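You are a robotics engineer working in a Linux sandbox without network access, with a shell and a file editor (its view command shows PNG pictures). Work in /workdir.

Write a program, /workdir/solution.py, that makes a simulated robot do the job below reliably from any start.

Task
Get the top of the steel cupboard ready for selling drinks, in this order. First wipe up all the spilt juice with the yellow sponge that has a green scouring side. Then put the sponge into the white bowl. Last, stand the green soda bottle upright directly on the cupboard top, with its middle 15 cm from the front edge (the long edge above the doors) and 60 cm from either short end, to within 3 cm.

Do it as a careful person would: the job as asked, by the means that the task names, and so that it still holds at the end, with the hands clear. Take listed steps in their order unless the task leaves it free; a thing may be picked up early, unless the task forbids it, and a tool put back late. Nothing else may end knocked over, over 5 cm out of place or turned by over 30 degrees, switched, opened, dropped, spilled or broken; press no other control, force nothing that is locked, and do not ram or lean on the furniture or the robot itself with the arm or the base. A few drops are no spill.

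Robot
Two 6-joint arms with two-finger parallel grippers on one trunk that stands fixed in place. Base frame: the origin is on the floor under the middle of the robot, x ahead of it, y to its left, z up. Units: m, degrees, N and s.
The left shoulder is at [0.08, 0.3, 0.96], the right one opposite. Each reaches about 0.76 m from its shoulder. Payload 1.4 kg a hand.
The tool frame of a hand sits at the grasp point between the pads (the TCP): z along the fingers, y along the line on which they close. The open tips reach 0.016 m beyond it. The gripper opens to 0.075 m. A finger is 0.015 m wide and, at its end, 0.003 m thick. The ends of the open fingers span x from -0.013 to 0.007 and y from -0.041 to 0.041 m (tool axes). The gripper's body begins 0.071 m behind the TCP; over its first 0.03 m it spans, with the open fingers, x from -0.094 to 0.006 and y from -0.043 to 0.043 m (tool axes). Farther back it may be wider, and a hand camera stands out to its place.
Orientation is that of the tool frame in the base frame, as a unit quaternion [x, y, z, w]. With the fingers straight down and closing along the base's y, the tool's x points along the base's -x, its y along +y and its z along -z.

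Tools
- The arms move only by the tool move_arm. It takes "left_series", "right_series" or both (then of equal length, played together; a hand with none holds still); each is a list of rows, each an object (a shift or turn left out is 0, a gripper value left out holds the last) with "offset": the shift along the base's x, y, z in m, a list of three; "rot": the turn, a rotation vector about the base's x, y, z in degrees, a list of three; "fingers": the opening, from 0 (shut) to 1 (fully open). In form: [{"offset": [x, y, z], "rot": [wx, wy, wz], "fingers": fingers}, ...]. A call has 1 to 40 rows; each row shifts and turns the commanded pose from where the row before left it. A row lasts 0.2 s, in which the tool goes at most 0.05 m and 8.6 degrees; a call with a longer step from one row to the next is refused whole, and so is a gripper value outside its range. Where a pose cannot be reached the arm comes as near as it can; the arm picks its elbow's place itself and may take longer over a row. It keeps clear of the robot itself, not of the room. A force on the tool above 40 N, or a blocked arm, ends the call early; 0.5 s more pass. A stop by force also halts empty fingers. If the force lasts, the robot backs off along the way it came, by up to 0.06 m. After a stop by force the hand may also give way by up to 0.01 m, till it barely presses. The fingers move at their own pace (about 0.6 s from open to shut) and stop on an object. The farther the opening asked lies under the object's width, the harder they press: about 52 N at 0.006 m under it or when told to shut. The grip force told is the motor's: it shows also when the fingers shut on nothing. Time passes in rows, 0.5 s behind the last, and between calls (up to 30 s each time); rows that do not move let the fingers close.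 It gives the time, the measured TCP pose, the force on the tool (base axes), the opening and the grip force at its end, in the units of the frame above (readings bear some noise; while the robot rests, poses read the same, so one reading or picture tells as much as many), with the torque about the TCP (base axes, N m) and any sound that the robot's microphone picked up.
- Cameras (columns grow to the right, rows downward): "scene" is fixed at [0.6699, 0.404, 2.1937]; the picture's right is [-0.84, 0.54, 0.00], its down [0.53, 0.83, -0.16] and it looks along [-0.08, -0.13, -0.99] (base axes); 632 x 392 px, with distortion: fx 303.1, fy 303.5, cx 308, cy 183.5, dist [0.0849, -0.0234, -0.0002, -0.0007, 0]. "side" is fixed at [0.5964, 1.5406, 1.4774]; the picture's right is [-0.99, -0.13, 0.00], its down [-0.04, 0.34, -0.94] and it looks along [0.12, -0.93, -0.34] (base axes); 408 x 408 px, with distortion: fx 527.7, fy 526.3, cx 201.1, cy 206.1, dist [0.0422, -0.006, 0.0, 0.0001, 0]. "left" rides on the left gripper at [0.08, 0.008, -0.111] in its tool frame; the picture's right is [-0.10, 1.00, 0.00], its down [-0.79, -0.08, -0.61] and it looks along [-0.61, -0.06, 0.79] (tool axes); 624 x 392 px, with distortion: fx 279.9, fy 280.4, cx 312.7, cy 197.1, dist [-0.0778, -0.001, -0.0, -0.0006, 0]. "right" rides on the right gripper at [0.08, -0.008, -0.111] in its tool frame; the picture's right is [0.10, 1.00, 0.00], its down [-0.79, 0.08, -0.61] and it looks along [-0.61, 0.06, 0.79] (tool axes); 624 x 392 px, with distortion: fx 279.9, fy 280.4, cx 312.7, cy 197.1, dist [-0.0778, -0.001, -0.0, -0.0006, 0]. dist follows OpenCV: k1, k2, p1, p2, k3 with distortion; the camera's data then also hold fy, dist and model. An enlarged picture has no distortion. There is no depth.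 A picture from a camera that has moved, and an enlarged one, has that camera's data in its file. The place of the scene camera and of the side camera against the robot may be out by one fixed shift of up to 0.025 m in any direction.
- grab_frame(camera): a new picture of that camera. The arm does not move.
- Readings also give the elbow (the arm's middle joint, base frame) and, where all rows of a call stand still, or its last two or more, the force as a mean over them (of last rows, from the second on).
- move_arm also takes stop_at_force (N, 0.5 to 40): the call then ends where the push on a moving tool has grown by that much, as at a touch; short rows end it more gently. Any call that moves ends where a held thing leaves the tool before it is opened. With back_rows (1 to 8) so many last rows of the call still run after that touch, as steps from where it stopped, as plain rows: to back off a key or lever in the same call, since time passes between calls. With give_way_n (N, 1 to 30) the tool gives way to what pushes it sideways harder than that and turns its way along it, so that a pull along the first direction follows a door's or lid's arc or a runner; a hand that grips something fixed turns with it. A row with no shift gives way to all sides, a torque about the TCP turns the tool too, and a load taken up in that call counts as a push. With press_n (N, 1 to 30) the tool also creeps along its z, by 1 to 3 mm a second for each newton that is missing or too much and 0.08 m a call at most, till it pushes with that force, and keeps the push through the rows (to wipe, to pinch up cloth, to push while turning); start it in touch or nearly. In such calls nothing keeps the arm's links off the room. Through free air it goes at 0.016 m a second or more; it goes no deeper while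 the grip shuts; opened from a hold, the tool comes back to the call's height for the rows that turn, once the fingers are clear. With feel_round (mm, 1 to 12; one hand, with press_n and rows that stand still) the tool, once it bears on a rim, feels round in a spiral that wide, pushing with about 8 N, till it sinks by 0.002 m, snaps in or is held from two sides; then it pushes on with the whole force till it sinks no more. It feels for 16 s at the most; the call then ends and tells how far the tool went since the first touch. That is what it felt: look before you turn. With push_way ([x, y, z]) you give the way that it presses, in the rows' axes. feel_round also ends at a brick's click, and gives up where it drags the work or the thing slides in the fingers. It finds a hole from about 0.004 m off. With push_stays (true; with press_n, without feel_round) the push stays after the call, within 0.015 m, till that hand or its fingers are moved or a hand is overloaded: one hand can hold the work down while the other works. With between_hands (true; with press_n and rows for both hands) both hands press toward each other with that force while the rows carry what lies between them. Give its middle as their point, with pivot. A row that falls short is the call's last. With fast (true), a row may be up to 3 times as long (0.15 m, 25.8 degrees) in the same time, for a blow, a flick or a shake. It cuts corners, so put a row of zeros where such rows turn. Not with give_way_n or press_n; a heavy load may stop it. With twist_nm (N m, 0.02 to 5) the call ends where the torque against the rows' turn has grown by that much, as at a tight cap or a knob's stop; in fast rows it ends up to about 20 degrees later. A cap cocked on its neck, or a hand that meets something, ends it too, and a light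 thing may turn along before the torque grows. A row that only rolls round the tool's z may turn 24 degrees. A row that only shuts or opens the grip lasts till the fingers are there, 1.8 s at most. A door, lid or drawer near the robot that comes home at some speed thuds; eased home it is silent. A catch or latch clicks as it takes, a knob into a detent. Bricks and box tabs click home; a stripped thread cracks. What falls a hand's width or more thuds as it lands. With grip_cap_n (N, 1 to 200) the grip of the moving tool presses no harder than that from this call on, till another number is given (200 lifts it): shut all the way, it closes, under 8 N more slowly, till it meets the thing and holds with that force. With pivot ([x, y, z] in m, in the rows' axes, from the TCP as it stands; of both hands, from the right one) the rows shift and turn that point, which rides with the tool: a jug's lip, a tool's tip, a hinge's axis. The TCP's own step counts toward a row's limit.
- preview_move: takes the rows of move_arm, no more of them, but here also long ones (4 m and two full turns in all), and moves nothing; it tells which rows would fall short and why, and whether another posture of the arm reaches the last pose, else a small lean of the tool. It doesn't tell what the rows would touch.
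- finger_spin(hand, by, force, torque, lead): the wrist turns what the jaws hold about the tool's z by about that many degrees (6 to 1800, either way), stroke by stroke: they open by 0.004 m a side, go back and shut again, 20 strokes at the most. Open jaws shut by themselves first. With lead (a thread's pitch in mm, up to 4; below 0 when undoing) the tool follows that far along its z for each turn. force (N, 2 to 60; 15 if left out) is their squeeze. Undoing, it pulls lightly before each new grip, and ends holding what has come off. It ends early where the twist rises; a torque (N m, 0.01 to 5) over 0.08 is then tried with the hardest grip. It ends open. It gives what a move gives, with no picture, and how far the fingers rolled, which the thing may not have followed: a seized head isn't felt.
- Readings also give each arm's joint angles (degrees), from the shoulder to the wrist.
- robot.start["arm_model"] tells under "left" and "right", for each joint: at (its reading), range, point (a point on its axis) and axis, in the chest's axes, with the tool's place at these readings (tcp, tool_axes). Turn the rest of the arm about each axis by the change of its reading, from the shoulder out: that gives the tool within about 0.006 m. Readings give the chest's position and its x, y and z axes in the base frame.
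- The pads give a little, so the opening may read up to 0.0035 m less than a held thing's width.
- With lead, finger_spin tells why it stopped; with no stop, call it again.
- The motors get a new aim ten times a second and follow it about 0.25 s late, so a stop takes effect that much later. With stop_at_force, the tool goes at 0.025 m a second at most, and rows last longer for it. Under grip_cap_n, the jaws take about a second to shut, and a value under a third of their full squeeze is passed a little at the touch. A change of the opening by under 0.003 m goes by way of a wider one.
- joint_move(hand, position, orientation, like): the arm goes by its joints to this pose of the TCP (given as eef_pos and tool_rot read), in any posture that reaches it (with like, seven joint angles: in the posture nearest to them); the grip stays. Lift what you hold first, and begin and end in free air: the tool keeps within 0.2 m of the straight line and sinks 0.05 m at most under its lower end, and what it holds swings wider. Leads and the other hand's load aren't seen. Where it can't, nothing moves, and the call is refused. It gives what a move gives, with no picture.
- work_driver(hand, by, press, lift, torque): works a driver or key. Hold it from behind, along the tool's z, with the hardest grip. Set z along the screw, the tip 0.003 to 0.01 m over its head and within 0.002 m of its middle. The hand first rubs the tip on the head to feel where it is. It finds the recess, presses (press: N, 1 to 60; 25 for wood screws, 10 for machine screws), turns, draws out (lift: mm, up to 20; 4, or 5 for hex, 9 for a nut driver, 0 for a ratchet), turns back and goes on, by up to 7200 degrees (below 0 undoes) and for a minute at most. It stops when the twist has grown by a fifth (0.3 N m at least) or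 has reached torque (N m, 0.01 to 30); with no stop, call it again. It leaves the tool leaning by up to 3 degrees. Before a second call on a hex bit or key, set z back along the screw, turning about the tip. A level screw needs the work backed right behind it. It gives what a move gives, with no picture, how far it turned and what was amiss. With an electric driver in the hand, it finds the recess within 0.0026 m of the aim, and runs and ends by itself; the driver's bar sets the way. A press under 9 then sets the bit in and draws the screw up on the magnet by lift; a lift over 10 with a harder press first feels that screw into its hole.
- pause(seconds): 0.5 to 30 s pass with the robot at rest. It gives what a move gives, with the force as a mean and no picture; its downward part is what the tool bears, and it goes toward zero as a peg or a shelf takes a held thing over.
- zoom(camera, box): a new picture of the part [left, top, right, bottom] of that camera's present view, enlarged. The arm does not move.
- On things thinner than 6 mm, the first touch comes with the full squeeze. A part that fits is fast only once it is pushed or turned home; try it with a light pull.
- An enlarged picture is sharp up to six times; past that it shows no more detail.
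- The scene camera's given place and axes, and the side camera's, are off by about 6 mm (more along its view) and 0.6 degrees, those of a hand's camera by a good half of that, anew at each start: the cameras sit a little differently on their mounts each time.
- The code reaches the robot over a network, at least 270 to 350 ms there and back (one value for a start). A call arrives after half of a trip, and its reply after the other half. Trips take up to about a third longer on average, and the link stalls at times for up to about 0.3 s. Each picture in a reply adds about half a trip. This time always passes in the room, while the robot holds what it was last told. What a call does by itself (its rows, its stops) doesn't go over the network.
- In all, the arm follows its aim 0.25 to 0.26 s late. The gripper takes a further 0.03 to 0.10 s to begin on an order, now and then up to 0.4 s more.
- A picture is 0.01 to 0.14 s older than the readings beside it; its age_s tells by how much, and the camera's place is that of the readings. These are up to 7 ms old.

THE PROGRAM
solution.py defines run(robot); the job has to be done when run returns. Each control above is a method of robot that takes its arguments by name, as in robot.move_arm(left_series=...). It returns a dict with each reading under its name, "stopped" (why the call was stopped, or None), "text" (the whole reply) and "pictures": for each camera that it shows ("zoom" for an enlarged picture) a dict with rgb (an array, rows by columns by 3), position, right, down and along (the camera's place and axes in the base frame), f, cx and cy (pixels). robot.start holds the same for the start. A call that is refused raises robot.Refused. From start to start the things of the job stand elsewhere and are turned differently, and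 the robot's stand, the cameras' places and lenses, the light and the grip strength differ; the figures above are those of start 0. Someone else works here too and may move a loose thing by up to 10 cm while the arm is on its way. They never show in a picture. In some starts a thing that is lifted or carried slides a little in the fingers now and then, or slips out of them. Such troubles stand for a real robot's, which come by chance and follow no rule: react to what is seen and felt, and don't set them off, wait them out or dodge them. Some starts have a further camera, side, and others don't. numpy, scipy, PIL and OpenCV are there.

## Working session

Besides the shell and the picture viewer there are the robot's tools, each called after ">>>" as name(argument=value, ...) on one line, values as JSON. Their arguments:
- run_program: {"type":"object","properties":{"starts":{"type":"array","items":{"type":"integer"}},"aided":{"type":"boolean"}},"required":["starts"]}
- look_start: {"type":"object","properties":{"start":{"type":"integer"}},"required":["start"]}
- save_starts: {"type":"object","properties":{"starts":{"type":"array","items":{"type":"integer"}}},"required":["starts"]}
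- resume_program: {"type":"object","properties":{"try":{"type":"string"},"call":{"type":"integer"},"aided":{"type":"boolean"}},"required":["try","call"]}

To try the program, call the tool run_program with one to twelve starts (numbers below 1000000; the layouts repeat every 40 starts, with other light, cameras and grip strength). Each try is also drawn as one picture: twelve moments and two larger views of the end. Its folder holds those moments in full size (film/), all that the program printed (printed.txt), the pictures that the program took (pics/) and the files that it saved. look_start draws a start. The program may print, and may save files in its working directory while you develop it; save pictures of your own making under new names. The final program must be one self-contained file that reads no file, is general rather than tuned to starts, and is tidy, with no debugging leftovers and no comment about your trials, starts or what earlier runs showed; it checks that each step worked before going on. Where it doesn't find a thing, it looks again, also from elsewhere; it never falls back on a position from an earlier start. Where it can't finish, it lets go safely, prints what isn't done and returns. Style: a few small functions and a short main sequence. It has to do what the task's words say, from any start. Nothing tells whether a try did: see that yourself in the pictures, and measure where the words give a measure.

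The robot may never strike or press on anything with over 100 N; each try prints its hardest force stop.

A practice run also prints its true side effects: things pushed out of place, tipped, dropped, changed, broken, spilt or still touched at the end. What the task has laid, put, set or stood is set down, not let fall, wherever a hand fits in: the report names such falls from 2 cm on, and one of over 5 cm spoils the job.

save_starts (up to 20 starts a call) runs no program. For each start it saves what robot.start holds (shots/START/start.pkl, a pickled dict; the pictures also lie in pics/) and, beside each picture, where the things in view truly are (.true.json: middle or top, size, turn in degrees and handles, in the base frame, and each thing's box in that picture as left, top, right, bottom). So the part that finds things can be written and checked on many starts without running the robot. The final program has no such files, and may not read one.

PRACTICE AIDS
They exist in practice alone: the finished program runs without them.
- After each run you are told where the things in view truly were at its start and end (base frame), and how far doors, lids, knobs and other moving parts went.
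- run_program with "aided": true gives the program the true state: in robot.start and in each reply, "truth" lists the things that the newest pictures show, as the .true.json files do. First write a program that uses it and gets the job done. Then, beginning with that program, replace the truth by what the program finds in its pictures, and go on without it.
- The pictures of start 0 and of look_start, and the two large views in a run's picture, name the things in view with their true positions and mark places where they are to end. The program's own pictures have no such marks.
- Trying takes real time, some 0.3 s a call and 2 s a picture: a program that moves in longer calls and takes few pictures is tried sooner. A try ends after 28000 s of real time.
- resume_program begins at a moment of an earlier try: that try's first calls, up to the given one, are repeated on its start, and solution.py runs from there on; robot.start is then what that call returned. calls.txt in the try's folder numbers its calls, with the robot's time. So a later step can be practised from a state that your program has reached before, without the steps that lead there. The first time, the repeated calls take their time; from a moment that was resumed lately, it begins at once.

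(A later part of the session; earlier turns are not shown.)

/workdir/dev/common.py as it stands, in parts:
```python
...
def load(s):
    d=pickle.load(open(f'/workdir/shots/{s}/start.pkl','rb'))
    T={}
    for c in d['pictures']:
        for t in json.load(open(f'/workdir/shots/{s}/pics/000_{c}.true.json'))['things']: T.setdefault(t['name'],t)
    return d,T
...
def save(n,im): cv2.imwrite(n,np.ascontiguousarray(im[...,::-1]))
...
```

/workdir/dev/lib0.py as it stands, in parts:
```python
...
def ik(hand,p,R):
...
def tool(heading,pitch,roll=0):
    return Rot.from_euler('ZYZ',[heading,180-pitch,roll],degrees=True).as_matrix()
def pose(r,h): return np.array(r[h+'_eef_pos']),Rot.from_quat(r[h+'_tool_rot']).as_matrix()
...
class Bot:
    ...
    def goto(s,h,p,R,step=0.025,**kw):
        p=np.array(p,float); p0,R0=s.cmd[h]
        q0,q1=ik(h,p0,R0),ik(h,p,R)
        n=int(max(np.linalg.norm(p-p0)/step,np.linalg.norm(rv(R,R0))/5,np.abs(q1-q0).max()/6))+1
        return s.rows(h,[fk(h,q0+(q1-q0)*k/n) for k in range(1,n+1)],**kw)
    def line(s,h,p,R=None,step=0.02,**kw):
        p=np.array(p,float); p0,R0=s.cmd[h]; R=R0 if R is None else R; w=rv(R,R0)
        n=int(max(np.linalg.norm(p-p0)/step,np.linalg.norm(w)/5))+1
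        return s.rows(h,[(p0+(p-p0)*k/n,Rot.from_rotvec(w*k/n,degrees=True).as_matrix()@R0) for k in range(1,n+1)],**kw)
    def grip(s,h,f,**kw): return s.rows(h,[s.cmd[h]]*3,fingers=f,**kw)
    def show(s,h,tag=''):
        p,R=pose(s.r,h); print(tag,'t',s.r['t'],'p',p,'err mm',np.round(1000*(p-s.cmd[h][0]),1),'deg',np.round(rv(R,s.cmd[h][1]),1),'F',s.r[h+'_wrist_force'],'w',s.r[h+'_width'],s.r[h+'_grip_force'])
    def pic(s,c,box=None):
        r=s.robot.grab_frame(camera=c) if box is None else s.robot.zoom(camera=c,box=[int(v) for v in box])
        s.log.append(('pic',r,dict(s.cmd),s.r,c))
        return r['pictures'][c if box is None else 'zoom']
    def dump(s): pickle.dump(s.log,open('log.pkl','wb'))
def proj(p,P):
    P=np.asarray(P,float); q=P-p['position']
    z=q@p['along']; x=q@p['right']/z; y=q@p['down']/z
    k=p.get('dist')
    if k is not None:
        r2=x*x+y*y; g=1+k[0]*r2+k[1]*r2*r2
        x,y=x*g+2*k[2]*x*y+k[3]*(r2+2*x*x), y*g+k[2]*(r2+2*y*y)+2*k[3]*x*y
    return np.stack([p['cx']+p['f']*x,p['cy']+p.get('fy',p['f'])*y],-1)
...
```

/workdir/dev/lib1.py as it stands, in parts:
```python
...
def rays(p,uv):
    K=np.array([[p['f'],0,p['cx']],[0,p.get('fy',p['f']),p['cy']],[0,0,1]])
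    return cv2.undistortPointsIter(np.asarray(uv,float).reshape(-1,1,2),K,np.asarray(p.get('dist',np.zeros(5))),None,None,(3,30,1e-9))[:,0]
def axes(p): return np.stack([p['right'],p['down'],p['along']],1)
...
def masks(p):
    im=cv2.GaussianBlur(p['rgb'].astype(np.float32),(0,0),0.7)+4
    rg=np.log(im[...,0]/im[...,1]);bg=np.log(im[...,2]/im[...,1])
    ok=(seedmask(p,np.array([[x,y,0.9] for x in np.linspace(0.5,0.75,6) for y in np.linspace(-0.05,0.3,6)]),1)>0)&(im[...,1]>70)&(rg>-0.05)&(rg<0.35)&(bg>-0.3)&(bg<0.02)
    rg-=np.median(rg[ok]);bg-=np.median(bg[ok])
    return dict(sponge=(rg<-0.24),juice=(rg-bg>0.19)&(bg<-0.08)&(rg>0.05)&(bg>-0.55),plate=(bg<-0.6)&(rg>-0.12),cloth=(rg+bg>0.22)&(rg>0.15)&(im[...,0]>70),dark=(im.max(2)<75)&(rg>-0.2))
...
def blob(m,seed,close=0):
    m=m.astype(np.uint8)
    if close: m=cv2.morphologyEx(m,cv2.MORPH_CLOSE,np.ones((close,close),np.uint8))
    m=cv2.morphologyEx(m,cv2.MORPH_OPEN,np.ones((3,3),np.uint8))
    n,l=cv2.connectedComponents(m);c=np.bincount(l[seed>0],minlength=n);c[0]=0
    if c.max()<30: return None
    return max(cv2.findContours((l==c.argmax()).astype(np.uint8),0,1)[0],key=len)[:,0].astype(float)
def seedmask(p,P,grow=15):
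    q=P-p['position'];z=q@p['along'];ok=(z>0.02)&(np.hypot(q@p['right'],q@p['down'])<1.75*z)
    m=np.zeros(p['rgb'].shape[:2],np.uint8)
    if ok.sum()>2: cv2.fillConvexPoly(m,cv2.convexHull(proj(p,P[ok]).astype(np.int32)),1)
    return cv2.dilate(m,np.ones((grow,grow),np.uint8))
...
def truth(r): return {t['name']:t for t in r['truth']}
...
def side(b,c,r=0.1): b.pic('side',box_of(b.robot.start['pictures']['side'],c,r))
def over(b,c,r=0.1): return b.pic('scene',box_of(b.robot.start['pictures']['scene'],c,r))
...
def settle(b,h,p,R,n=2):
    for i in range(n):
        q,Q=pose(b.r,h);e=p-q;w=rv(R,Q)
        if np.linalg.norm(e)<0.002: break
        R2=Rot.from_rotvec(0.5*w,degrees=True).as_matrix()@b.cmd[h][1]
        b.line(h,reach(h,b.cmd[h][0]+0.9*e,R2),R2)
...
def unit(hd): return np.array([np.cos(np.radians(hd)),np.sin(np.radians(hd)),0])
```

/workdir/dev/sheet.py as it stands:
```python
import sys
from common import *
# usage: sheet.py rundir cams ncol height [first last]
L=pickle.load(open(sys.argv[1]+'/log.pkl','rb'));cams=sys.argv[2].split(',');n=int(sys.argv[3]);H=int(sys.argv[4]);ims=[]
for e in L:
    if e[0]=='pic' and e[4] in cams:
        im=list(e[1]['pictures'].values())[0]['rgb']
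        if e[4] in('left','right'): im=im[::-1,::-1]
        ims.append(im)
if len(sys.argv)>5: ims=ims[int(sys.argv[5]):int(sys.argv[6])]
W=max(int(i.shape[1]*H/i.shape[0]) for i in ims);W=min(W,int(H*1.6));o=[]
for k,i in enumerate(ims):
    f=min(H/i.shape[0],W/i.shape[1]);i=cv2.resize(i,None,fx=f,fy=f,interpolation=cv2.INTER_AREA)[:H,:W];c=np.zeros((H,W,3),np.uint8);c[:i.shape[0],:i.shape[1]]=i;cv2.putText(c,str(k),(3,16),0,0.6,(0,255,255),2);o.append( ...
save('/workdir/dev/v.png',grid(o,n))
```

>>> run_program(starts=[8,13], aided=true)

```text
start 8: the program ran to its end; ended at 62 s after 41 calls; force stops 0; side effects: sponge was let fall 2 cm into its place; picture: runs/006_start8/film.png
truly, at the start (base frame, m): sponge middle [0.603, 0.264, 0.916]; cereal bowl middle [0.809, 0.237, 0.934], turned 52.0 degrees; soda bottle middle [0.62, -0.15, 1.02], turned 0.0 degrees; steel cupboard top top [0.792, 0.1, 0.9], turned -90.0 degrees; plastic plate middle [0.62, -0.15, 0.906], turned 0.0 degrees; lid middle [0.62, -0.15, 1.132], turned 0.0 degrees; dish cloth middle [0.701, 0.519, 0.901]; left steel cupboard sliding door middle [0.542, 0.366, 0.528], slid to 0.0 (shut 0.0, open 0.44); urn tap lever middle [0.753, -0.28, 1.073], turned to 0.0 degrees (shut 0.0, open 60.0); right steel cupboard sliding door middle [0.564, -0.166, 0.528], slid to 0.0 (shut 0.0, open 0.44); urn heat dial middle [0.8, -0.22, 0.951], turned to 180.0 degrees (shut 180.0, open 0.0)
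truly, at the end (base frame, m): sponge middle [0.814, 0.234, 0.942]; cereal bowl middle [0.809, 0.237, 0.934], turned 53.0 degrees; soda bottle middle [0.62, -0.15, 1.02], turned 0.0 degrees; steel cupboard top top [0.792, 0.1, 0.9], turned -90.0 degrees; plastic plate middle [0.62, -0.15, 0.906], turned 0.0 degrees; dish cloth middle [0.701, 0.519, 0.901]; lid middle [0.62, -0.15, 1.132], turned 0.0 degrees; urn tap lever middle [0.753, -0.28, 1.073], turned to 0.0 degrees (shut 0.0, open 60.0); right steel cupboard sliding door middle [0.564, -0.166, 0.528], slid to 0.0 (shut 0.0, open 0.44); urn heat dial middle [0.8, -0.22, 0.951], turned to 180.0 degrees (shut 180.0, open 0.0)
truly, parts that move: left steel cupboard sliding door slides from 0 (shut) to 440 (open) mm: 0 at the start, 0 to 0 on the way, 0 at the end; urn tap lever turns from 0 (shut) to 60 (open) degrees: 0 at the start, 0 to 0 on the way, 0 at the end; right steel cupboard sliding door slides from 0 (shut) to 440 (open) mm: 0 at the start, 0 to 0 on the way, 0 at the end; urn heat dial turns from 180 (shut) to 0 (open) degrees: 180 at the start, 180 to 180 on the way, 180 at the end; lunch box clip turns from 0 (shut) to 95 (open) degrees: 0 at the start, 0 to 0 on the way, 0 at the end; lunch box lid turns from 0 (shut) to 105 (open) degrees: -0 at the start, -0 to -0 on the way, -0 at the end

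start 13: the program ran to its end; ended at 59 s after 41 calls; force stops 0; side effects: none; picture: runs/006_start13/film.png
truly, at the start (base frame, m): sponge middle [0.641, 0.286, 0.916]; cereal bowl middle [0.768, 0.098, 0.934], turned -9.0 degrees; soda bottle middle [0.57, -0.15, 1.02], turned 0.0 degrees; steel cupboard top top [0.742, 0.1, 0.9], turned -90.0 degrees; plastic plate middle [0.57, -0.15, 0.906], turned 0.0 degrees; dish cloth middle [0.651, 0.519, 0.901]; lid middle [0.57, -0.15, 1.132], turned 0.0 degrees; urn tap lever middle [0.703, -0.28, 1.073], turned to 0.0 degrees (shut 0.0, open 60.0); urn heat dial middle [0.75, -0.22, 0.951], turned to 180.0 degrees (shut 180.0, open 0.0); left steel cupboard sliding door middle [0.492, 0.366, 0.528], slid to 0.0 (shut 0.0, open 0.44); right steel cupboard sliding door middle [0.514, -0.166, 0.528], slid to 0.0 (shut 0.0, open 0.44)
truly, at the end (base frame, m): sponge middle [0.763, 0.099, 0.941]; cereal bowl middle [0.768, 0.098, 0.934], turned -9.0 degrees; soda bottle middle [0.57, -0.15, 1.02], turned 0.0 degrees; steel cupboard top top [0.742, 0.1, 0.9], turned -90.0 degrees; plastic plate middle [0.57, -0.15, 0.906], turned 0.0 degrees; dish cloth middle [0.651, 0.519, 0.901]; lid middle [0.57, -0.15, 1.132], turned 0.0 degrees; urn tap lever middle [0.703, -0.28, 1.073], turned to 0.0 degrees (shut 0.0, open 60.0); urn heat dial middle [0.75, -0.22, 0.951], turned to 180.0 degrees (shut 180.0, open 0.0); right steel cupboard sliding door middle [0.514, -0.166, 0.528], slid to 0.0 (shut 0.0, open 0.44); lunch box clip middle [0.87, 0.28, 0.945], turned to 0.0 degrees (shut 0.0, open 95.0)
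truly, parts that move: urn tap lever turns from 0 (shut) to 60 (open) degrees: 0 at the start, 0 to 0 on the way, 0 at the end; urn heat dial turns from 180 (shut) to 0 (open) degrees: 180 at the start, 180 to 180 on the way, 180 at the end; left steel cupboard sliding door slides from 0 (shut) to 440 (open) mm: 0 at the start, 0 to 0 on the way, 0 at the end; right steel cupboard sliding door slides from 0 (shut) to 440 (open) mm: 0 at the start, 0 to 0 on the way, 0 at the end; lunch box clip turns from 0 (shut) to 95 (open) degrees: 0 at the start, 0 to 0 on the way, 0 at the end; lunch box lid turns from 0 (shut) to 105 (open) degrees: -0 at the start, -0 to -0 on the way, -0 at the end
```

```bash
cd /workdir; cut -c1-130 runs/006_start8/out.txt | tail -n +5; cd dev; python3 sheet.py ../runs/006_start8 side,scene 5 300 1 13
```

```text
at t 13.0 p [0.5715 0.2535 0.9235] err mm [-5.6  0.2  0.7] deg [0.1 0.6 0.3] F [-6.2, 0.8, 0.9] w 0.0752 0.1
[0.5774 0.2565 0.928 ]
   sponge [0.604 0.263 0.916] 10 top 0.932 corner z [0.903 0.903 0.903 0.929]
grip t 17.5 p [0.5746 0.2532 0.9257] err mm [-2.5 -0.1  2.9] deg [-0.1 -0.3  0.3] F [-3.8, 0.0, 0.7] w 0.0424 6.1
   sponge [0.608 0.258 0.917] 11 top 0.933 corner z [0.929 0.904 0.905 0.929]
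lift t 19.1 p [0.5767 0.2514 0.9741] err mm [-0.4 -1.9 -8.7] deg [0.1 0.8 0.2] F [5.2, -0.4, -1.7] w 0.0392 6.7
   sponge [0.611 0.258 0.962] 10 top 0.98 corner z [0.973 0.952 0.952 0.972]
0.0 t 23.9 p [0.6581 0.1503 0.9343] err mm [1.4 3.  8.6] deg [ 0.1 -0.6  0.6] F [0.7, -0.3, 2.8] w 0.0392 6.6
   sponge [0.69  0.138 0.922] 157 top 0.94 corner z [0.912 0.912 0.934 0.909]
-0.01 t 25.2 p [0.6602 0.1498 0.928 ] err mm [ 3.5  2.5 12.3] deg [-0.  -1.3  0.6] F [2.0, 0.3, 3.8] w 0.0392 6.2
   sponge [0.692 0.138 0.917] 157 top 0.934 corner z [0.905 0.906 0.929 0.929]
-0.02 t 26.5 p [0.6634 0.1487 0.925 ] err mm [ 6.7  1.4 19.3] deg [-0.3 -2.5  0.5] F [0.6, 0.3, 2.1] w 0.0392 6.7
   sponge [0.696 0.137 0.916] 158 top 0.933 corner z [0.903 0.903 0.929 0.929]
wipe t 29.2 p [0.654  0.1086 0.9241] err mm [15.6  7.9 18.4] deg [ 0.  -4.3  1.1] F [9.9, -1.4, 2.9] w 0.0392 6.9
   sponge [0.688 0.099 0.917] 158 top 0.934 corner z [0.903 0.925 0.929 0.905]
wipe t 31.9 p [0.6361 0.0595 0.9242] err mm [15.9  5.4 18.5] deg [-0.3 -4.1  1. ] F [1.2, 1.5, 3.0] w 0.0392 7.3
   sponge [0.67  0.05  0.916] 157 top 0.933 corner z [0.903 0.925 0.929 0.905]
wipe t 34.8 p [0.6117 0.01   0.9256] err mm [ 9.7  2.4 19.9] deg [-0.7 -2.8  0.6] F [-6.8, 6.4, 0.1] w 0.0392 6.6
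   sponge [0.646 0.    0.917] 157 top 0.933 corner z [0.903 0.928 0.929 0.904]
   sponge [0.483 0.298 1.001] 2 top 1.023 corner z [1.008 0.996 0.996 1.007]
bowl r 0.7516448629505826 pitch 68.87009416388109
  clamp 1
 t 46.1 p [0.7371 0.2423 1.0373] err mm [-2.2  3.5  1.3] deg [-0.2  0.7  0.6] F [-13.7, -0.2, -4.2] w 0.0393 6.5
   sponge [0.774 0.239 1.034] 174 top 1.062 corner z [1.035 1.036 1.035 1.034]
  clamp 14
 t 47.5 p [0.7668 0.2398 1.0272] err mm [ 1.6  3.1 11.2] deg [-0.3 -1.1  0.6] F [-8.0, 1.1, -0.1] w 0.0393 6.8
   sponge [0.8   0.237 1.004] 174 top 1.031 corner z [1.005 1.006 1.004 1.003]
 t 49.5 p [0.7783 0.2381 0.9804] err mm [-0.8  2.7  4.4] deg [-0.2  0.   0.6] F [-9.0, 1.0, -1.0] w 0.0393 6.5
   sponge [0.813 0.235 0.977] 174 top 1.005 corner z [0.977 0.978 0.978 0.977]
 t 52.0 p [0.7782 0.2355 0.9774] err mm [-0.8  2.6  0.3] deg [-0.3  0.2  0.6] F [-10.2, 1.2, 0.1] w 0.0393 6.3
   sponge [0.813 0.232 0.974] 173 top 1.001 corner z [0.974 0.975 0.974 0.973]
 t 55.5 p [0.7785 0.2357 0.9733] err mm [-0.5  2.8 -3.8] deg [-0.3  0.5  0.7] F [3.9, -0.7, -0.8] w 0.0633 0.0
   sponge [0.814 0.234 0.942] 172 top 0.966 corner z [0.944 0.949 0.94  0.934]
   sponge [0.814 0.234 0.942] 172 top 0.966 corner z [0.944 0.949 0.94  0.934]
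```

View /workdir/dev/v.png

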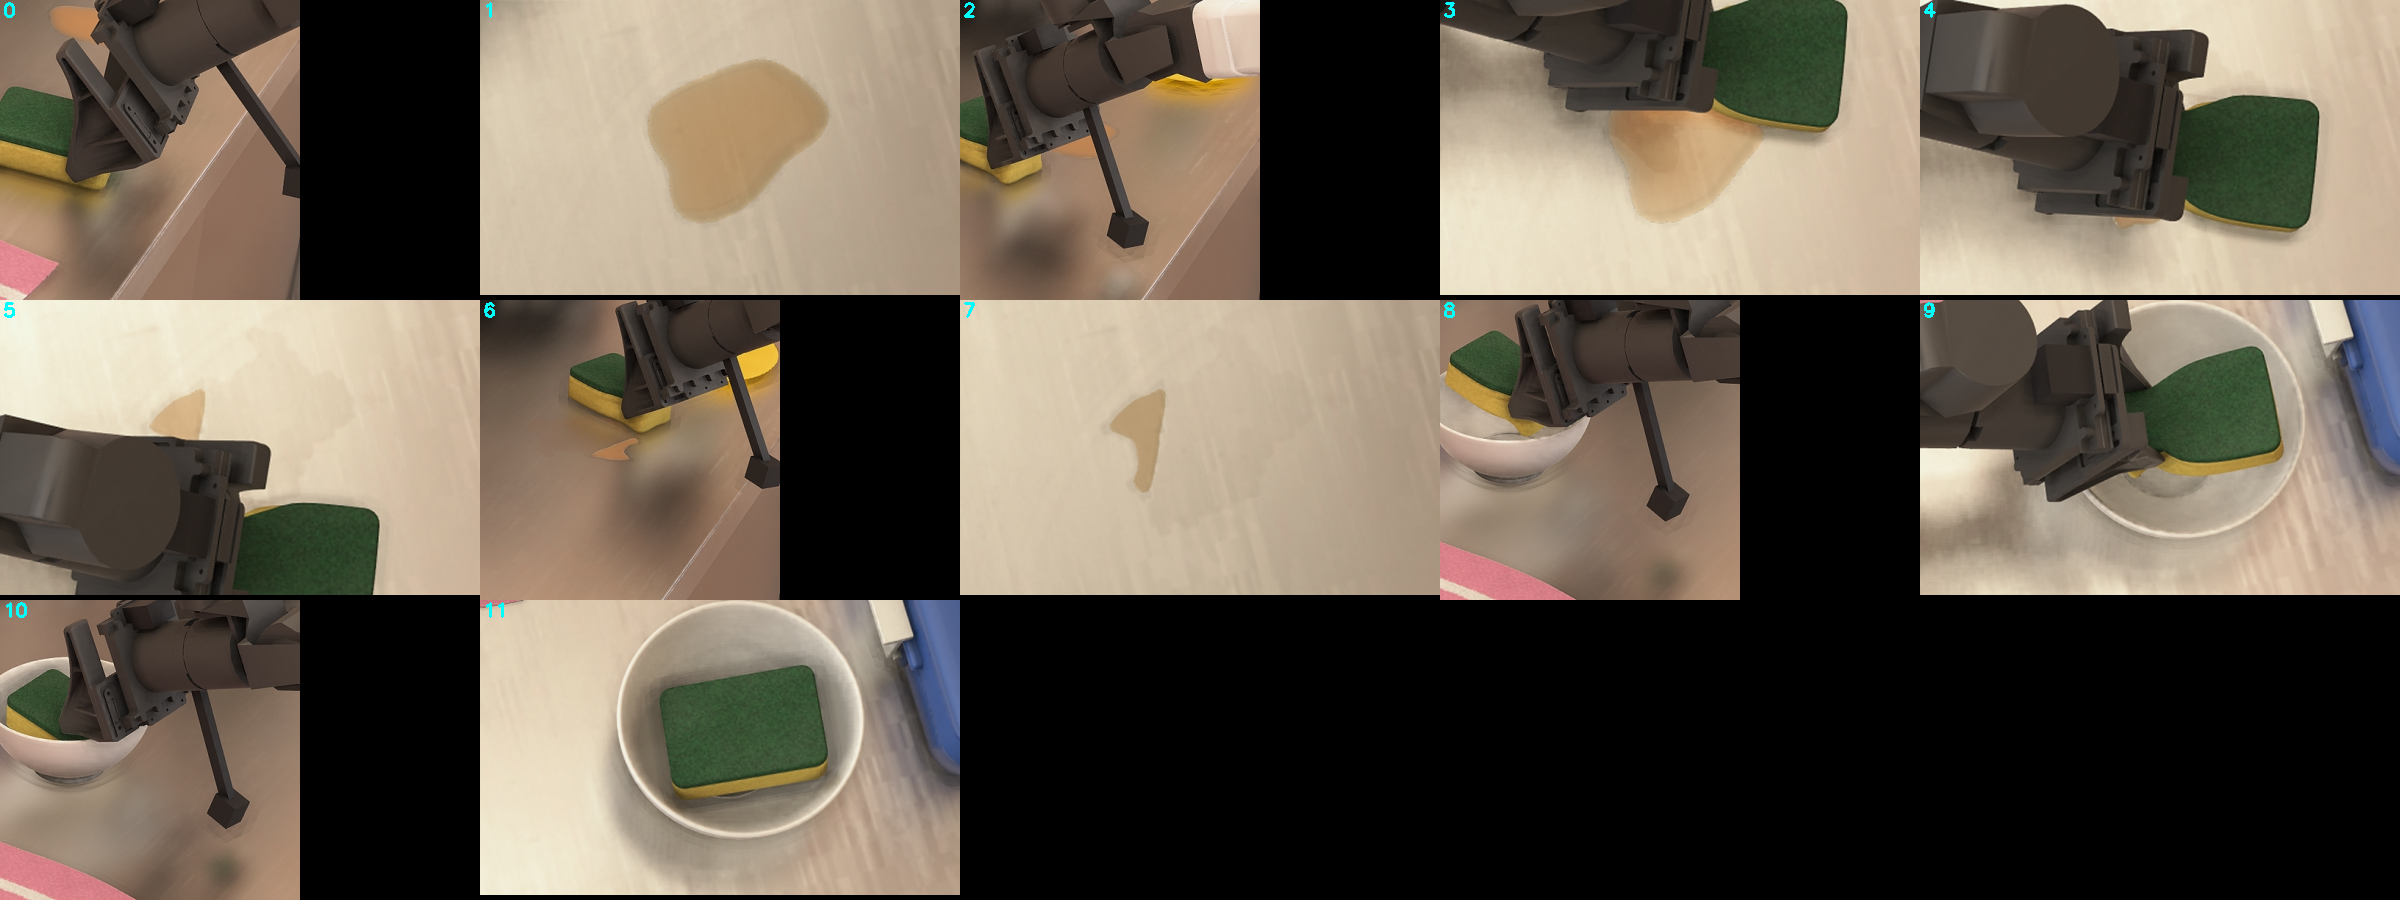

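```bash
cd /workdir/dev; cat > m4.py <<'E'
from common import *
from lib0 import ik,fk,pose
np.set_printoptions(precision=1,suppress=True,linewidth=200)
L=pickle.load(open('../runs/006_start8/log.pkl','rb'))
for e in L:
    if e[0]=='move':
        qc=ik('left',*e[2]['left']);qm=ik('left',*pose(e[1],'left'));print(e[1]['t'],qc,qm-qc)
L=pickle.load(open('../runs/003_start0/log.pkl','rb'))
p=L[2][1]['pictures']['zoom'];ims=[]
for y in (0.308,0.341):
    xs=np.arange(0.54,0.26,-0.0004);zs=np.arange(1.17,0.84,-0.0004);Z,X=np.meshgrid(zs,xs,indexing='ij')
    uv=proj(p,np.stack([X,np.full_like(X,y),Z],-1)).astype(np.float32);im=cv2.remap(p['rgb'],uv[...,0],uv[...,1],cv2.INTER_CUBIC)
    im=(255*(im/255.)**0.6).astype(np.uint8)
    for x in np.arange(0.28,0.54,0.02): c=int((0.54-x)/0.0004);im[::4,c]=(0,255,255);cv2.putText(im,f'{x*100:.0f}',(c,12),0,0.4,(0,0,255))
    for z in np.arange(0.86,1.17,0.02): r=int((1.17-z)/0.0004);im[r,::4]=(0,255,255);cv2.putText(im,f'{z*100:.0f}',(0,r),0,0.4,(0,0,255))
    ims.append(im)
save('v.png',np.hstack(ims))
E
python3 m4.py
```

```text
1.8 [ 0.3 19.5 84.9 75.2 -0.3  0.3] [-0.1  0.8  0.3 -0.3 -0.  -0.1]
3.8 [ 9.8 -0.3 89.7 65.9  4.1  8.9] [-0.2  0.8 -0.8  0.7 -0.3 -0.2]
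7.3 [ -8.9  16.3  96.5  18.7 -14.1 -12.2] [ 0.5 -0.8 -0.3  0.7  0.7  0.4]
9.3 [ -8.8  18.6  99.3  13.5 -13.  -11. ] [ 0.3 -0.6 -0.5  0.7 -0.1 -0.4]
10.4 [ -9.1  19.1 100.   12.6 -13.1 -11. ] [ 0.4 -0.4 -0.6  0.9  0.1 -0.2]
13.0 [ -8.3  25.   98.7   7.7 -12.4 -10.4] [-0.1 -0.9  0.7  0.8 -0.3 -0.3]
17.5 [ -8.3  25.   98.7   7.7 -12.4 -10.4] [-0.1 -0.8  0.7 -0.1 -0.2 -0.3]
19.1 [ -8.3  21.9  89.1  20.5 -12.4 -10.4] [-0.3  0.8  0.4 -0.4 -0.3 -0.3]
22.2 [-12.3  46.3  54.7  29.8  10.    8.6] [ 0.3 -0.9  1.3 -0.8 -0.3 -0.1]
23.9 [-12.3  46.7  63.1  20.9  10.    8.6] [ 0.2 -0.5 -0.7  0.7 -0.4 -0.1]
25.2 [-12.3  47.   64.8  18.9  10.    8.6] [ 0.2 -0.8 -0.7  0.1 -0.5 -0.1]
26.5 [-12.3  47.4  66.3  16.9  10.    8.6] [ 0.2 -1.1 -1.  -0.4 -0.3 -0. ]
29.2 [-17.8  45.9  69.2  15.1   5.8   5. ] [ 0.8 -0.5 -0.7 -2.7 -1.   0.9]
31.9 [-23.4  45.7  69.6  14.7   1.5   1.4] [ 0.7 -0.4 -1.1 -2.4 -1.1  0.8]
34.8 [-28.9  46.8  67.7  15.6  -2.7  -2.2] [ 0.4 -1.  -0.9 -0.9 -0.6  0.5]
37.7 [-28.9  45.7  53.7  30.7  -2.7  -2.2] [-0.  -0.1 -0.2  0.  -0.6  0.3]
41.5 [  0.   -4.6 108.8  30.8   0.   -0. ] [-0.5  0.6 -0.2  0.4 -0.5 -0.5]
46.1 [-4.2 50.8 44.6 15.8  4.3  1.8] [ 0.2 -0.1 -0.6  1.5 -0.2 -0.3]
47.5 [-4.2 63.9 24.4 22.9  4.3  1.7] [ 0.2  1.5 -4.8  2.1 -0.3 -0.3]
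49.5 [-4.2 69.2 23.1 18.9  4.3  1.7] [ 0.2 -0.4 -0.3  0.6 -0.3 -0.3]
50.9 [-4.4 69.5 23.4 18.3  4.4  1.9] [ 0.2 -0.   0.3 -0.2 -0.3 -0.3]
52.0 [-4.4 69.5 22.3 19.3  4.5  2. ] [ 0.1 -0.6  1.  -0.2 -0.4 -0.4]
55.5 [-4.4 69.5 22.3 19.3  4.5  2. ] [ 0.2 -0.4  1.3 -0.5 -0.4 -0.5]
57.8 [-4.1 50.7 44.7 15.7  4.7  2.1] [-0.1  2.  -2.2  0.4 -0.5 -0.3]
61.2 [  0.   -4.6 108.8  30.8   0.    0. ] [-0.4  0.7 -0.6 -0.2  0.3  0.1]
```

View /workdir/dev/v.png

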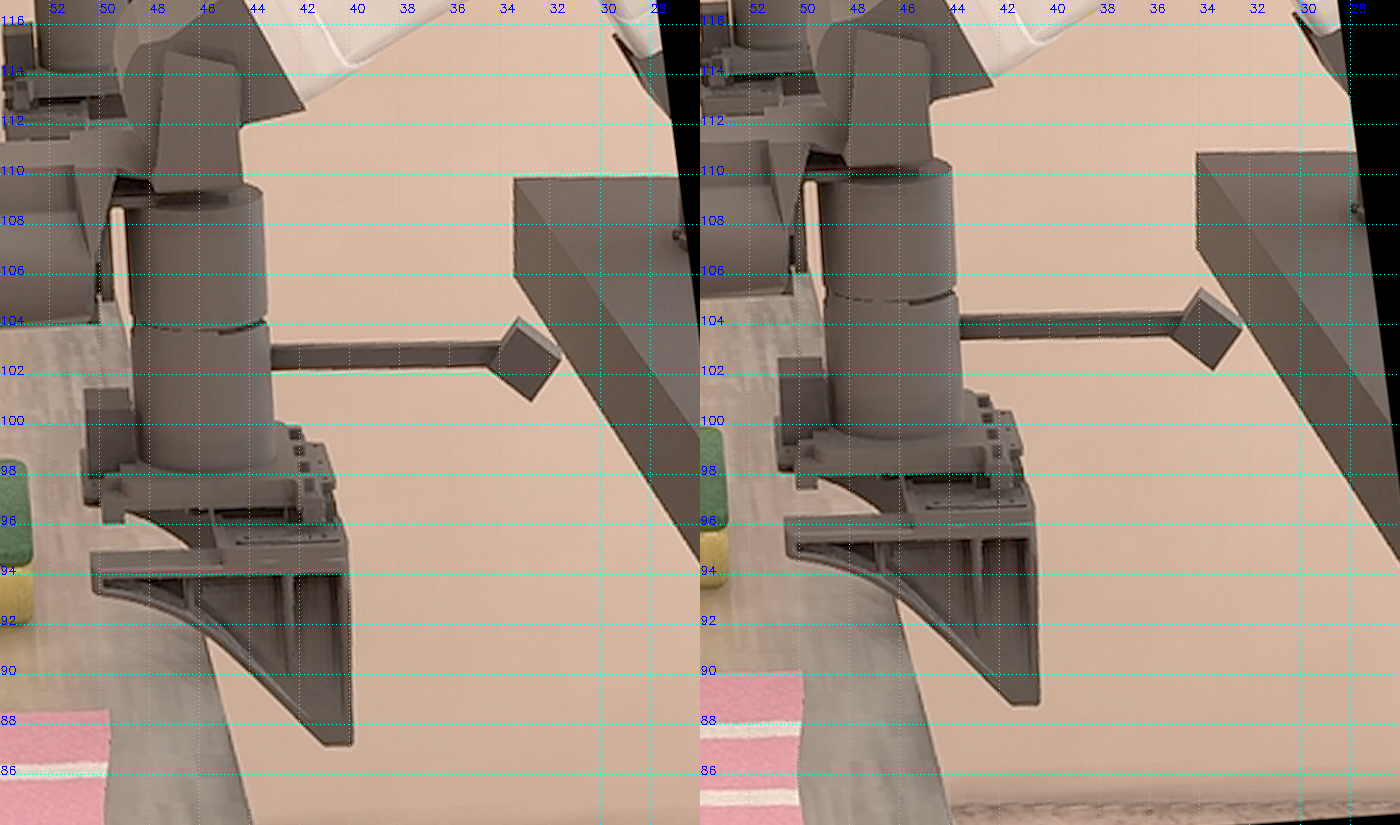

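```bash
cd /workdir/dev; cat > e5.py <<'E'
def bt(b,h):
    T=truth(b.r);t=T.get('soda bottle');q=ik(h,*pose(b.r,h));qc=ik(h,*b.cmd[h])
    print('    bottle',t and (t['centre'],t['tilt'],t['foot_top_z'][0]),'dq',None if q is None or qc is None else (q-qc).round(1), [ (k,v) for k,v in b.r.items() if 'sound' in k or 'hear' in k])
def job(b,h):
    h='right';T=truth(b.r);B=np.array(T['soda bottle']['centre']);top=np.array(T['steel cupboard top']['top']);G=top+[-0.152,0,0]
    az=lambda P:np.degrees(np.arctan2(P[1]+0.3,P[0]-0.06))
    neck=b.robot.start['pictures']['scene']['f']<400
    p,R=b.cmd[h]; b.line(h,p+[-0.02,0,0.08]); b.goto(h,[0.36,-0.3,1.06],tool(0,40))
    z=1.122 if neck else 1.035;PT=88;u=unit(az(B));R=tool(az(B),PT);g=np.r_[B[:2],z]+0.005*u
    b.goto(h,g-0.12*u,R);settle(b,h,g-0.12*u,R);b.show(h);b.pic(h);b.pic('scene')
    b.line(h,b.cmd[h][0]+0.06*u);settle(b,h,g-0.06*u,R);b.show(h);p=b.pic(h)
    c=blob(masks(p)['sponge'],seedmask(p,np.r_[B[:2],1.135]+0.016*ring,25));xy=rays(p,c);m=(xy.min(0)+xy.max(0))/2
    d=axes(p)@np.r_[m,1];P=p['position']+d*((B-p['position'])@u)/(d@u);print('cap',P,np.ptp(xy,axis=0))
    v=unit(az(B)+90);e=((P-B)@v)*v
    b.line(h,b.cmd[h][0]+e);b.line(h,b.cmd[h][0]+0.06*u,step=0.008);b.show(h);bt(b,h);b.pic(h);side(b,B,0.16)
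    b.grip(h,0,grip_cap_n=40);b.show(h,'grip');bt(b,h)
    for i in range(3):
        b.line(h,b.cmd[h][0]+[0,0,0.02],step=0.005);b.show(h,'up');bt(b,h)
    side(b,B,0.16);b.pic(h)
    R=tool(az(G),PT);t=np.r_[G[:2],z]+0.005*unit(az(G))
    b.goto(h,t+[0,0,0.06],R,step=0.012);b.show(h,'over');bt(b,h);side(b,G+[0,0,0.12],0.16);over(b,G+[0,0,0.1],0.12)
    for i in range(4):
        b.line(h,b.cmd[h][0]-[0,0,0.02],step=0.005);b.show(h,'down');bt(b,h)
    side(b,G+[0,0,0.12],0.16)
    b.grip(h,1.0);b.show(h,'open');bt(b,h)
    b.line(h,b.cmd[h][0]-0.1*unit(az(G)),step=0.01);b.show(h,'back');bt(b,h);b.pic(h);over(b,G+[0,0,0.1],0.12)
    print(b.r['text'])
E
sed -i 's/ok=(seedmask(p,np.array(\[\[x,y,0.9\] for x in np.linspace(0.5,0.75,6) for y in np.linspace(-0.05,0.3,6)\]),1)>0)&/ok=((seedmask(p,np.array([[x,y,0.9] for x in np.linspace(0.5,0.75,6) for y in np.linspace(-0.05,0.3,6)]),1)>0)|(p["along"][2]>0.3))\&/' lib1.py; grep -c 'along"\]\[2\]>0.3' lib1.py
cat lib0.py lib1.py e5.py > ../solution.py
```

```text
1
```

>>> run_program(starts=[0,4], aided=true)

```text
start 0: the program ran to its end; ended at 13 s after 9 calls; force stops 0; side effects: sponge was laid on the spill, not wiped over it; picture: runs/007_start0/film.png
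truly, at the start (base frame, m): sponge middle [0.548, 0.253, 0.916]; cereal bowl middle [0.725, 0.216, 0.934], turned -179.0 degrees; soda bottle middle [0.57, -0.15, 1.02], turned 0.0 degrees; steel cupboard top top [0.742, 0.1, 0.9], turned -90.0 degrees; plastic plate middle [0.57, -0.15, 0.906], turned 0.0 degrees; dish cloth middle [0.651, 0.519, 0.901]; lid middle [0.57, -0.15, 1.132], turned 0.0 degrees; urn tap lever middle [0.703, -0.28, 1.073], turned to 0.0 degrees (shut 0.0, open 60.0); urn heat dial middle [0.75, -0.22, 0.951], turned to 180.0 degrees (shut 180.0, open 0.0); left steel cupboard sliding door middle [0.492, 0.366, 0.528], slid to 0.0 (shut 0.0, open 0.44); right steel cupboard sliding door middle [0.514, -0.166, 0.528], slid to 0.0 (shut 0.0, open 0.44)
truly, at the end (base frame, m): sponge middle [0.548, 0.253, 0.916]; cereal bowl middle [0.725, 0.216, 0.934], turned -179.0 degrees; soda bottle middle [0.57, -0.15, 1.02], turned 0.0 degrees; steel cupboard top top [0.742, 0.1, 0.9], turned -90.0 degrees; lid middle [0.57, -0.15, 1.132], turned 0.0 degrees; plastic plate middle [0.57, -0.15, 0.906], turned 0.0 degrees; urn tap lever middle [0.703, -0.28, 1.073], turned to 0.0 degrees (shut 0.0, open 60.0); urn heat dial middle [0.75, -0.22, 0.951], turned to 180.0 degrees (shut 180.0, open 0.0); dish cloth middle [0.651, 0.519, 0.901]; urn middle [0.833, -0.28, 1.095], turned -90.0 degrees; left steel cupboard sliding door middle [0.492, 0.366, 0.528], slid to 0.0 (shut 0.0, open 0.44); urn lid middle [0.859, -0.28, 1.307], turned -90.0 degrees
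truly, parts that move: urn tap lever turns from 0 (shut) to 60 (open) degrees: 0 at the start, 0 to 0 on the way, 0 at the end; urn heat dial turns from 180 (shut) to 0 (open) degrees: 180 at the start, 180 to 180 on the way, 180 at the end; left steel cupboard sliding door slides from 0 (shut) to 440 (open) mm: 0 at the start, 0 to 0 on the way, 0 at the end; right steel cupboard sliding door slides from 0 (shut) to 440 (open) mm: 0 at the start, 0 to 0 on the way, 0 at the end

start 4: the program ran to its end; ended at 47 s after 32 calls; force stops 0; side effects: sponge was laid on the spill, not wiped over it; picture: runs/007_start4/film.png
truly, at the start (base frame, m): sponge middle [0.548, 0.26, 0.916]; cereal bowl middle [0.755, 0.201, 0.934], turned 89.0 degrees; soda bottle middle [0.57, -0.15, 1.02], turned 0.0 degrees; steel cupboard top top [0.742, 0.1, 0.9], turned -90.0 degrees; plastic plate middle [0.57, -0.15, 0.906], turned 0.0 degrees; dish cloth middle [0.651, 0.519, 0.901]; lid middle [0.57, -0.15, 1.132], turned 0.0 degrees; urn tap lever middle [0.703, -0.28, 1.073], turned to 0.0 degrees (shut 0.0, open 60.0); urn heat dial middle [0.75, -0.22, 0.951], turned to 180.0 degrees (shut 180.0, open 0.0); left steel cupboard sliding door middle [0.492, 0.366, 0.528], slid to 0.0 (shut 0.0, open 0.44); right steel cupboard sliding door middle [0.514, -0.166, 0.528], slid to 0.0 (shut 0.0, open 0.44)
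truly, at the end (base frame, m): sponge middle [0.548, 0.26, 0.916]; cereal bowl middle [0.755, 0.201, 0.934], turned 89.0 degrees; soda bottle middle [0.592, 0.09, 1.016], turned 20.0 degrees; steel cupboard top top [0.742, 0.1, 0.9], turned -90.0 degrees; lid middle [0.592, 0.09, 1.128], turned 20.0 degrees; plastic plate middle [0.57, -0.15, 0.906], turned 0.0 degrees; dish cloth middle [0.651, 0.519, 0.901]; urn heat dial middle [0.75, -0.22, 0.951], turned to 180.0 degrees (shut 180.0, open 0.0); urn tap lever middle [0.703, -0.28, 1.073], turned to 0.0 degrees (shut 0.0, open 60.0); left steel cupboard sliding door middle [0.492, 0.366, 0.528], slid to 0.0 (shut 0.0, open 0.44); lunch box clip middle [0.87, 0.28, 0.945], turned to 0.0 degrees (shut 0.0, open 95.0)
truly, parts that move: urn tap lever turns from 0 (shut) to 60 (open) degrees: 0 at the start, 0 to 0 on the way, 0 at the end; urn heat dial turns from 180 (shut) to 0 (open) degrees: 180 at the start, 180 to 180 on the way, 180 at the end; left steel cupboard sliding door slides from 0 (shut) to 440 (open) mm: 0 at the start, 0 to 0 on the way, 0 at the end; right steel cupboard sliding door slides from 0 (shut) to 440 (open) mm: 0 at the start, 0 to 0 on the way, 0 at the end; lunch box clip turns from 0 (shut) to 95 (open) degrees: 0 at the start, 0 to 0 on the way, 0 at the end; lunch box lid turns from 0 (shut) to 105 (open) degrees: -0 at the start, -0 to -0 on the way, -0 at the end
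```

```bash
cd /workdir; tail -5 runs/007_start0/out.txt | cut -c1-160; head -30 runs/007_start4/out.txt | cut -c1-140; cd dev; python3 sheet.py ../runs/007_start4 right,side,scene 4 240;  cp v.png v1.png; python3 sheet.py ../runs/007_start0 right 4 240; python3 -c "
import cv2,numpy as np
b,a=cv2.imread('v1.png'),cv2.imread('v.png');c=np.zeros((a.shape[0],b.shape[1],3),np.uint8);c[:,:a.shape[1]]=a[:,:b.shape[1]];cv2.imwrite('v.png',np.vstack([b,c]))"
```

```text
                                                                               ~~~~^^^^^
  File "solution.py", line 80, in rays
    return cv2.undistortPointsIter(np.asarray(uv,float).reshape(-1,1,2),K,np.asarray(p.get('dist',np.zeros(5))),None,None,(3,30,1e-9))[:,0]
                                   ~~~~~~~~~~~~~~~~~~~~~~~~~~~~^^^^^^^^
ValueError: cannot reshape array of size 1 into shape (1,2)
 t 9.4 p [ 0.4601 -0.1824  1.0356] err mm [ 0.2 -1.   2.9] deg [ 0.2 -0.1 -0.4] F [0.0, 0.1, 2.8] w 0.0752 0.2
 t 14.0 p [ 0.5179 -0.1653  1.0356] err mm [-1.4 -0.8  1. ] deg [ 0.1 -0.   0.2] F [-1.6, -0.9, 0.9] w 0.0752 0.2
cap [ 0.5696 -0.1488  1.1694] [0.1115 0.0835]
 t 17.9 p [ 0.5742 -0.1473  1.038 ] err mm [-2.3 -0.9  3.4] deg [ 0.2 -0.5  0.1] F [-6.5, -1.5, -0.3] w 0.0752 0.0
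    bottle ([0.57, -0.15, 1.02], 0, 0.904) dq [-0.1 -0.7  0.6 -0.5 -0.2  0.1] []
grip t 20.8 p [ 0.5743 -0.1461  1.0379] err mm [-2.2  0.3  3.3] deg [ 0.3 -0.6  0.2] F [-3.5, -1.4, 0.9] w 0.059 34.4
    bottle ([0.57, -0.151, 1.021], 1, 0.904) dq [ 0.  -0.6  0.6 -0.6 -0.1  0.1] []
up t 22.6 p [ 0.5764 -0.1466  1.0392] err mm [ -0.1  -0.2 -15.4] deg [-0.4  1.9  0.1] F [-1.3, -0.3, -2.9] w 0.059 35.6
    bottle ([0.572, -0.151, 1.021], 1, 0.904) dq [-0.1  1.1  0.5  0.3 -0.2  0.1] []
up t 24.4 p [ 0.5738 -0.1469  1.0399] err mm [ -2.7  -0.5 -34.7] deg [-1.4  5.   0.1] F [-0.1, 0.0, -5.6] w 0.059 34.8
    bottle ([0.57, -0.151, 1.021], 0, 0.904) dq [-0.   1.8  1.1  2.3 -0.1  0.1] []
up t 26.3 p [ 0.5708 -0.1481  1.0409] err mm [ -5.7  -1.7 -53.7] deg [-2.3  8.2  0.2] F [0.7, 0.4, -7.7] w 0.059 34.8
    bottle ([0.567, -0.152, 1.021], 1, 0.904) dq [-0.1  2.3  1.8  4.4 -0.4  0.1] []
over t 32.2 p [0.589  0.0966 1.0409] err mm [ -5.   -6.4 -54.1] deg [-5.3  7.2 -0.3] F [1.4, 0.3, -3.6] w 0.059 34.9
    bottle ([0.589, 0.087, 1.018], 2, 0.901) dq [-0.2  1.3  1.9  5.7  0.1  0.1] []
down t 34.9 p [0.5913 0.0985 1.0383] err mm [ -2.7  -4.5 -36.7] deg [-4.1  5.5 -0.3] F [1.1, 1.2, -1.7] w 0.059 34.6
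    bottle ([0.591, 0.089, 1.017], 0, 0.9) dq [-0.1  1.1  0.1  5.7  0.2  0.1] []
down t 36.8 p [0.5926 0.0993 1.0377] err mm [ -1.4  -3.7 -17.3] deg [-2.3  3.1 -0.4] F [1.6, -0.4, 0.5] w 0.059 34.5
    bottle ([0.592, 0.089, 1.017], 0, 0.9) dq [-0.1  0.2 -0.1  3.7  0.3  0.1] []
down t 38.6 p [0.5945 0.1002 1.0367] err mm [ 0.5 -2.8  1.7] deg [-0.7  0.9 -0.4] F [-0.4, -1.0, 2.4] w 0.059 34.8
    bottle ([0.593, 0.09, 1.017], 1, 0.9) dq [-0.1 -0.5 -0.7  2.2  0.3  0. ] []
down t 40.4 p [0.5964 0.1022 1.0361] err mm [ 2.4 -0.8 21.1] deg [ 1.2 -1.6 -0.3] F [-0.9, -0.2, 2.6] w 0.059 34.6
    bottle ([0.595, 0.091, 1.017], 1, 0.9) dq [-0.1 -1.1 -1.2  0.3  0.1  0. ] []
open t 43.1 p [0.597  0.1011 1.0376] err mm [ 3.  -1.9 22.6] deg [ 1.2 -1.7 -0.5] F [0.5, -0.6, -1.0] w 0.0748 0.0
    bottle ([0.592, 0.09, 1.016], 0, 0.9) dq [-0.2 -1.2 -1.3  0.4  0.2 -0. ] []
back t 45.9 p [0.5165 0.0422 1.0079] err mm [ 2.3 -0.6 -7.1] deg [-0.5  0.7 -0.2] F [5.6, 4.5, -0.5] w 0.0748 0.1
    bottle ([0.592, 0.09, 1.016], 0, 0.9) dq [-0.2  0.8 -0.3  0.4  0.   0. ] []
t: 45.9
left_eef_pos: [0.3974, 0.2997, 0.8852]
left_tool_rot: [0.004, 1.0, 0.003, 0.001]
```

View /workdir/dev/v.png

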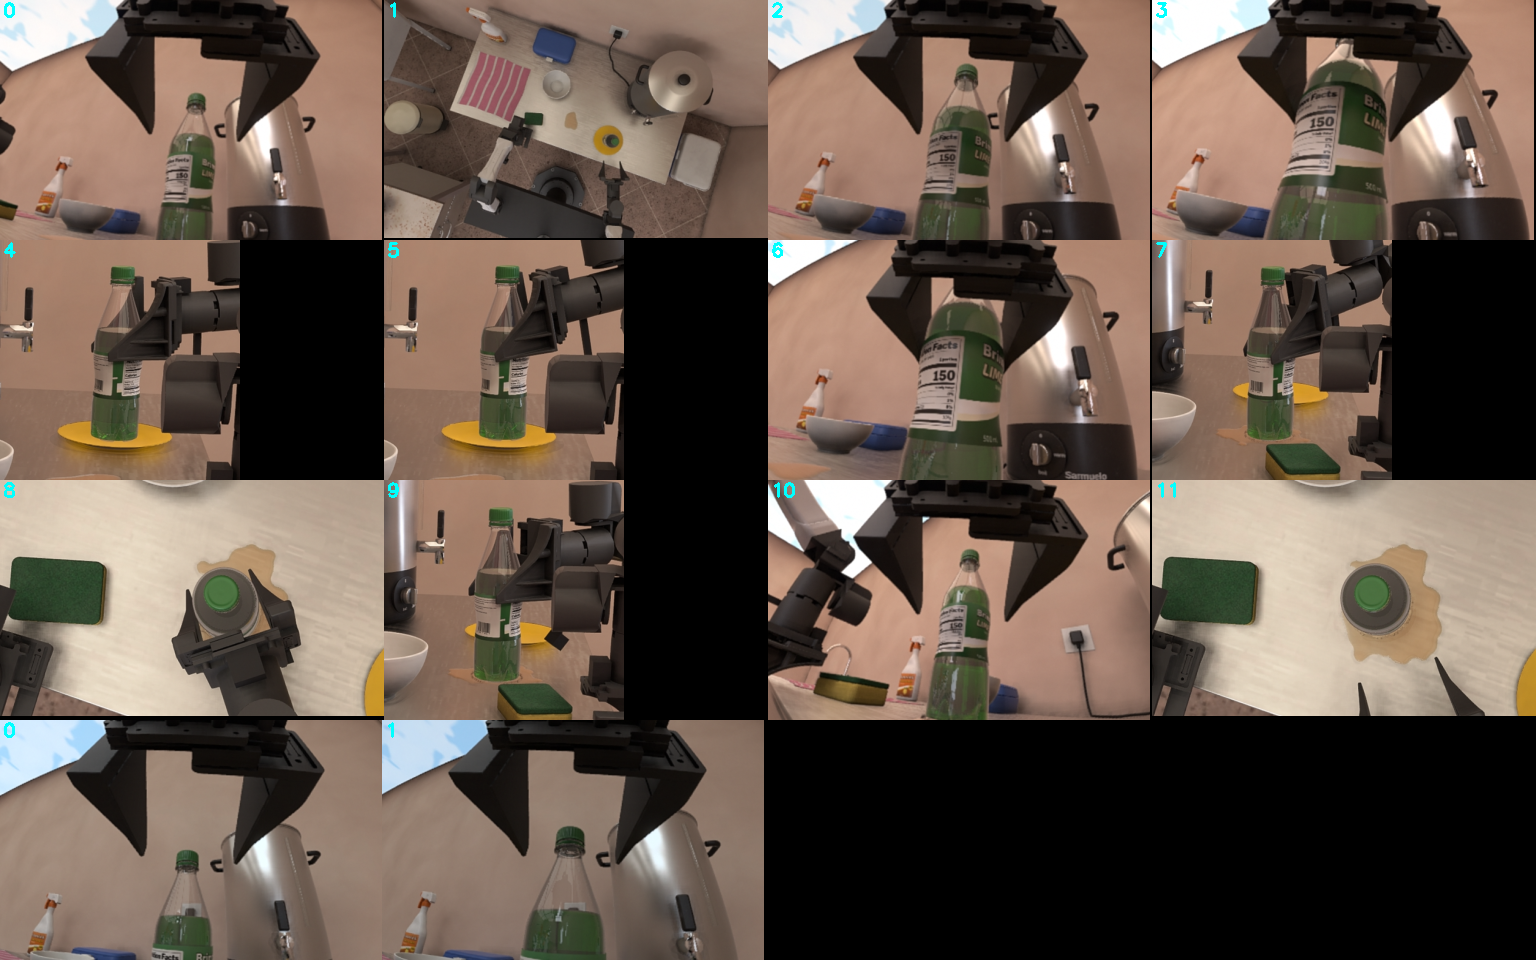

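>>> save_starts(starts=[1040,1041,1042,1043,1044,1045,1046,1047,1048,1049,1050,1051,1052,1053,1054,1055,1056,1057,1058,1059])

```text
shots/1040: start.pkl, pics/000_scene.true.json, pics/000_right.true.json, pics/000_left.true.json, pics/000_side.true.json
shots/1041: start.pkl, pics/000_scene.true.json, pics/000_right.true.json, pics/000_left.true.json, pics/000_side.true.json
shots/1042: start.pkl, pics/000_scene.true.json, pics/000_right.true.json, pics/000_left.true.json, pics/000_side.true.json
shots/1043: start.pkl, pics/000_scene.true.json, pics/000_right.true.json, pics/000_left.true.json, pics/000_side.true.json
shots/1044: start.pkl, pics/000_scene.true.json, pics/000_right.true.json, pics/000_left.true.json, pics/000_side.true.json
shots/1045: start.pkl, pics/000_scene.true.json, pics/000_right.true.json, pics/000_left.true.json, pics/000_side.true.json
shots/1046: start.pkl, pics/000_scene.true.json, pics/000_right.true.json, pics/000_left.true.json, pics/000_side.true.json
shots/1047: start.pkl, pics/000_scene.true.json, pics/000_right.true.json, pics/000_left.true.json, pics/000_side.true.json
shots/1048: start.pkl, pics/000_scene.true.json, pics/000_right.true.json, pics/000_left.true.json, pics/000_side.true.json
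shots/1049: start.pkl, pics/000_scene.true.json, pics/000_right.true.json, pics/000_left.true.json, pics/000_side.true.json
shots/1050: start.pkl, pics/000_scene.true.json, pics/000_right.true.json, pics/000_left.true.json, pics/000_side.true.json
shots/1051: start.pkl, pics/000_scene.true.json, pics/000_right.true.json, pics/000_left.true.json, pics/000_side.true.json
shots/1052: start.pkl, pics/000_scene.true.json, pics/000_right.true.json, pics/000_left.true.json, pics/000_side.true.json
shots/1053: start.pkl, pics/000_scene.true.json, pics/000_right.true.json, pics/000_left.true.json, pics/000_side.true.json
shots/1054: start.pkl, pics/000_scene.true.json, pics/000_right.true.json, pics/000_left.true.json, pics/000_side.true.json
shots/1055: start.pkl, pics/000_scene.true.json, pics/000_right.true.json, pics/000_left.true.json, pics/000_side.true.json
shots/1056: start.pkl, pics/000_scene.true.json, pics/000_right.true.json, pics/000_left.true.json, pics/000_side.true.json
shots/1057: start.pkl, pics/000_scene.true.json, pics/000_right.true.json, pics/000_left.true.json, pics/000_side.true.json
shots/1058: start.pkl, pics/000_scene.true.json, pics/000_right.true.json, pics/000_left.true.json, pics/000_side.true.json
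shots/1059: start.pkl, pics/000_scene.true.json, pics/000_right.true.json, pics/000_left.true.json, pics/000_side.true.json
```

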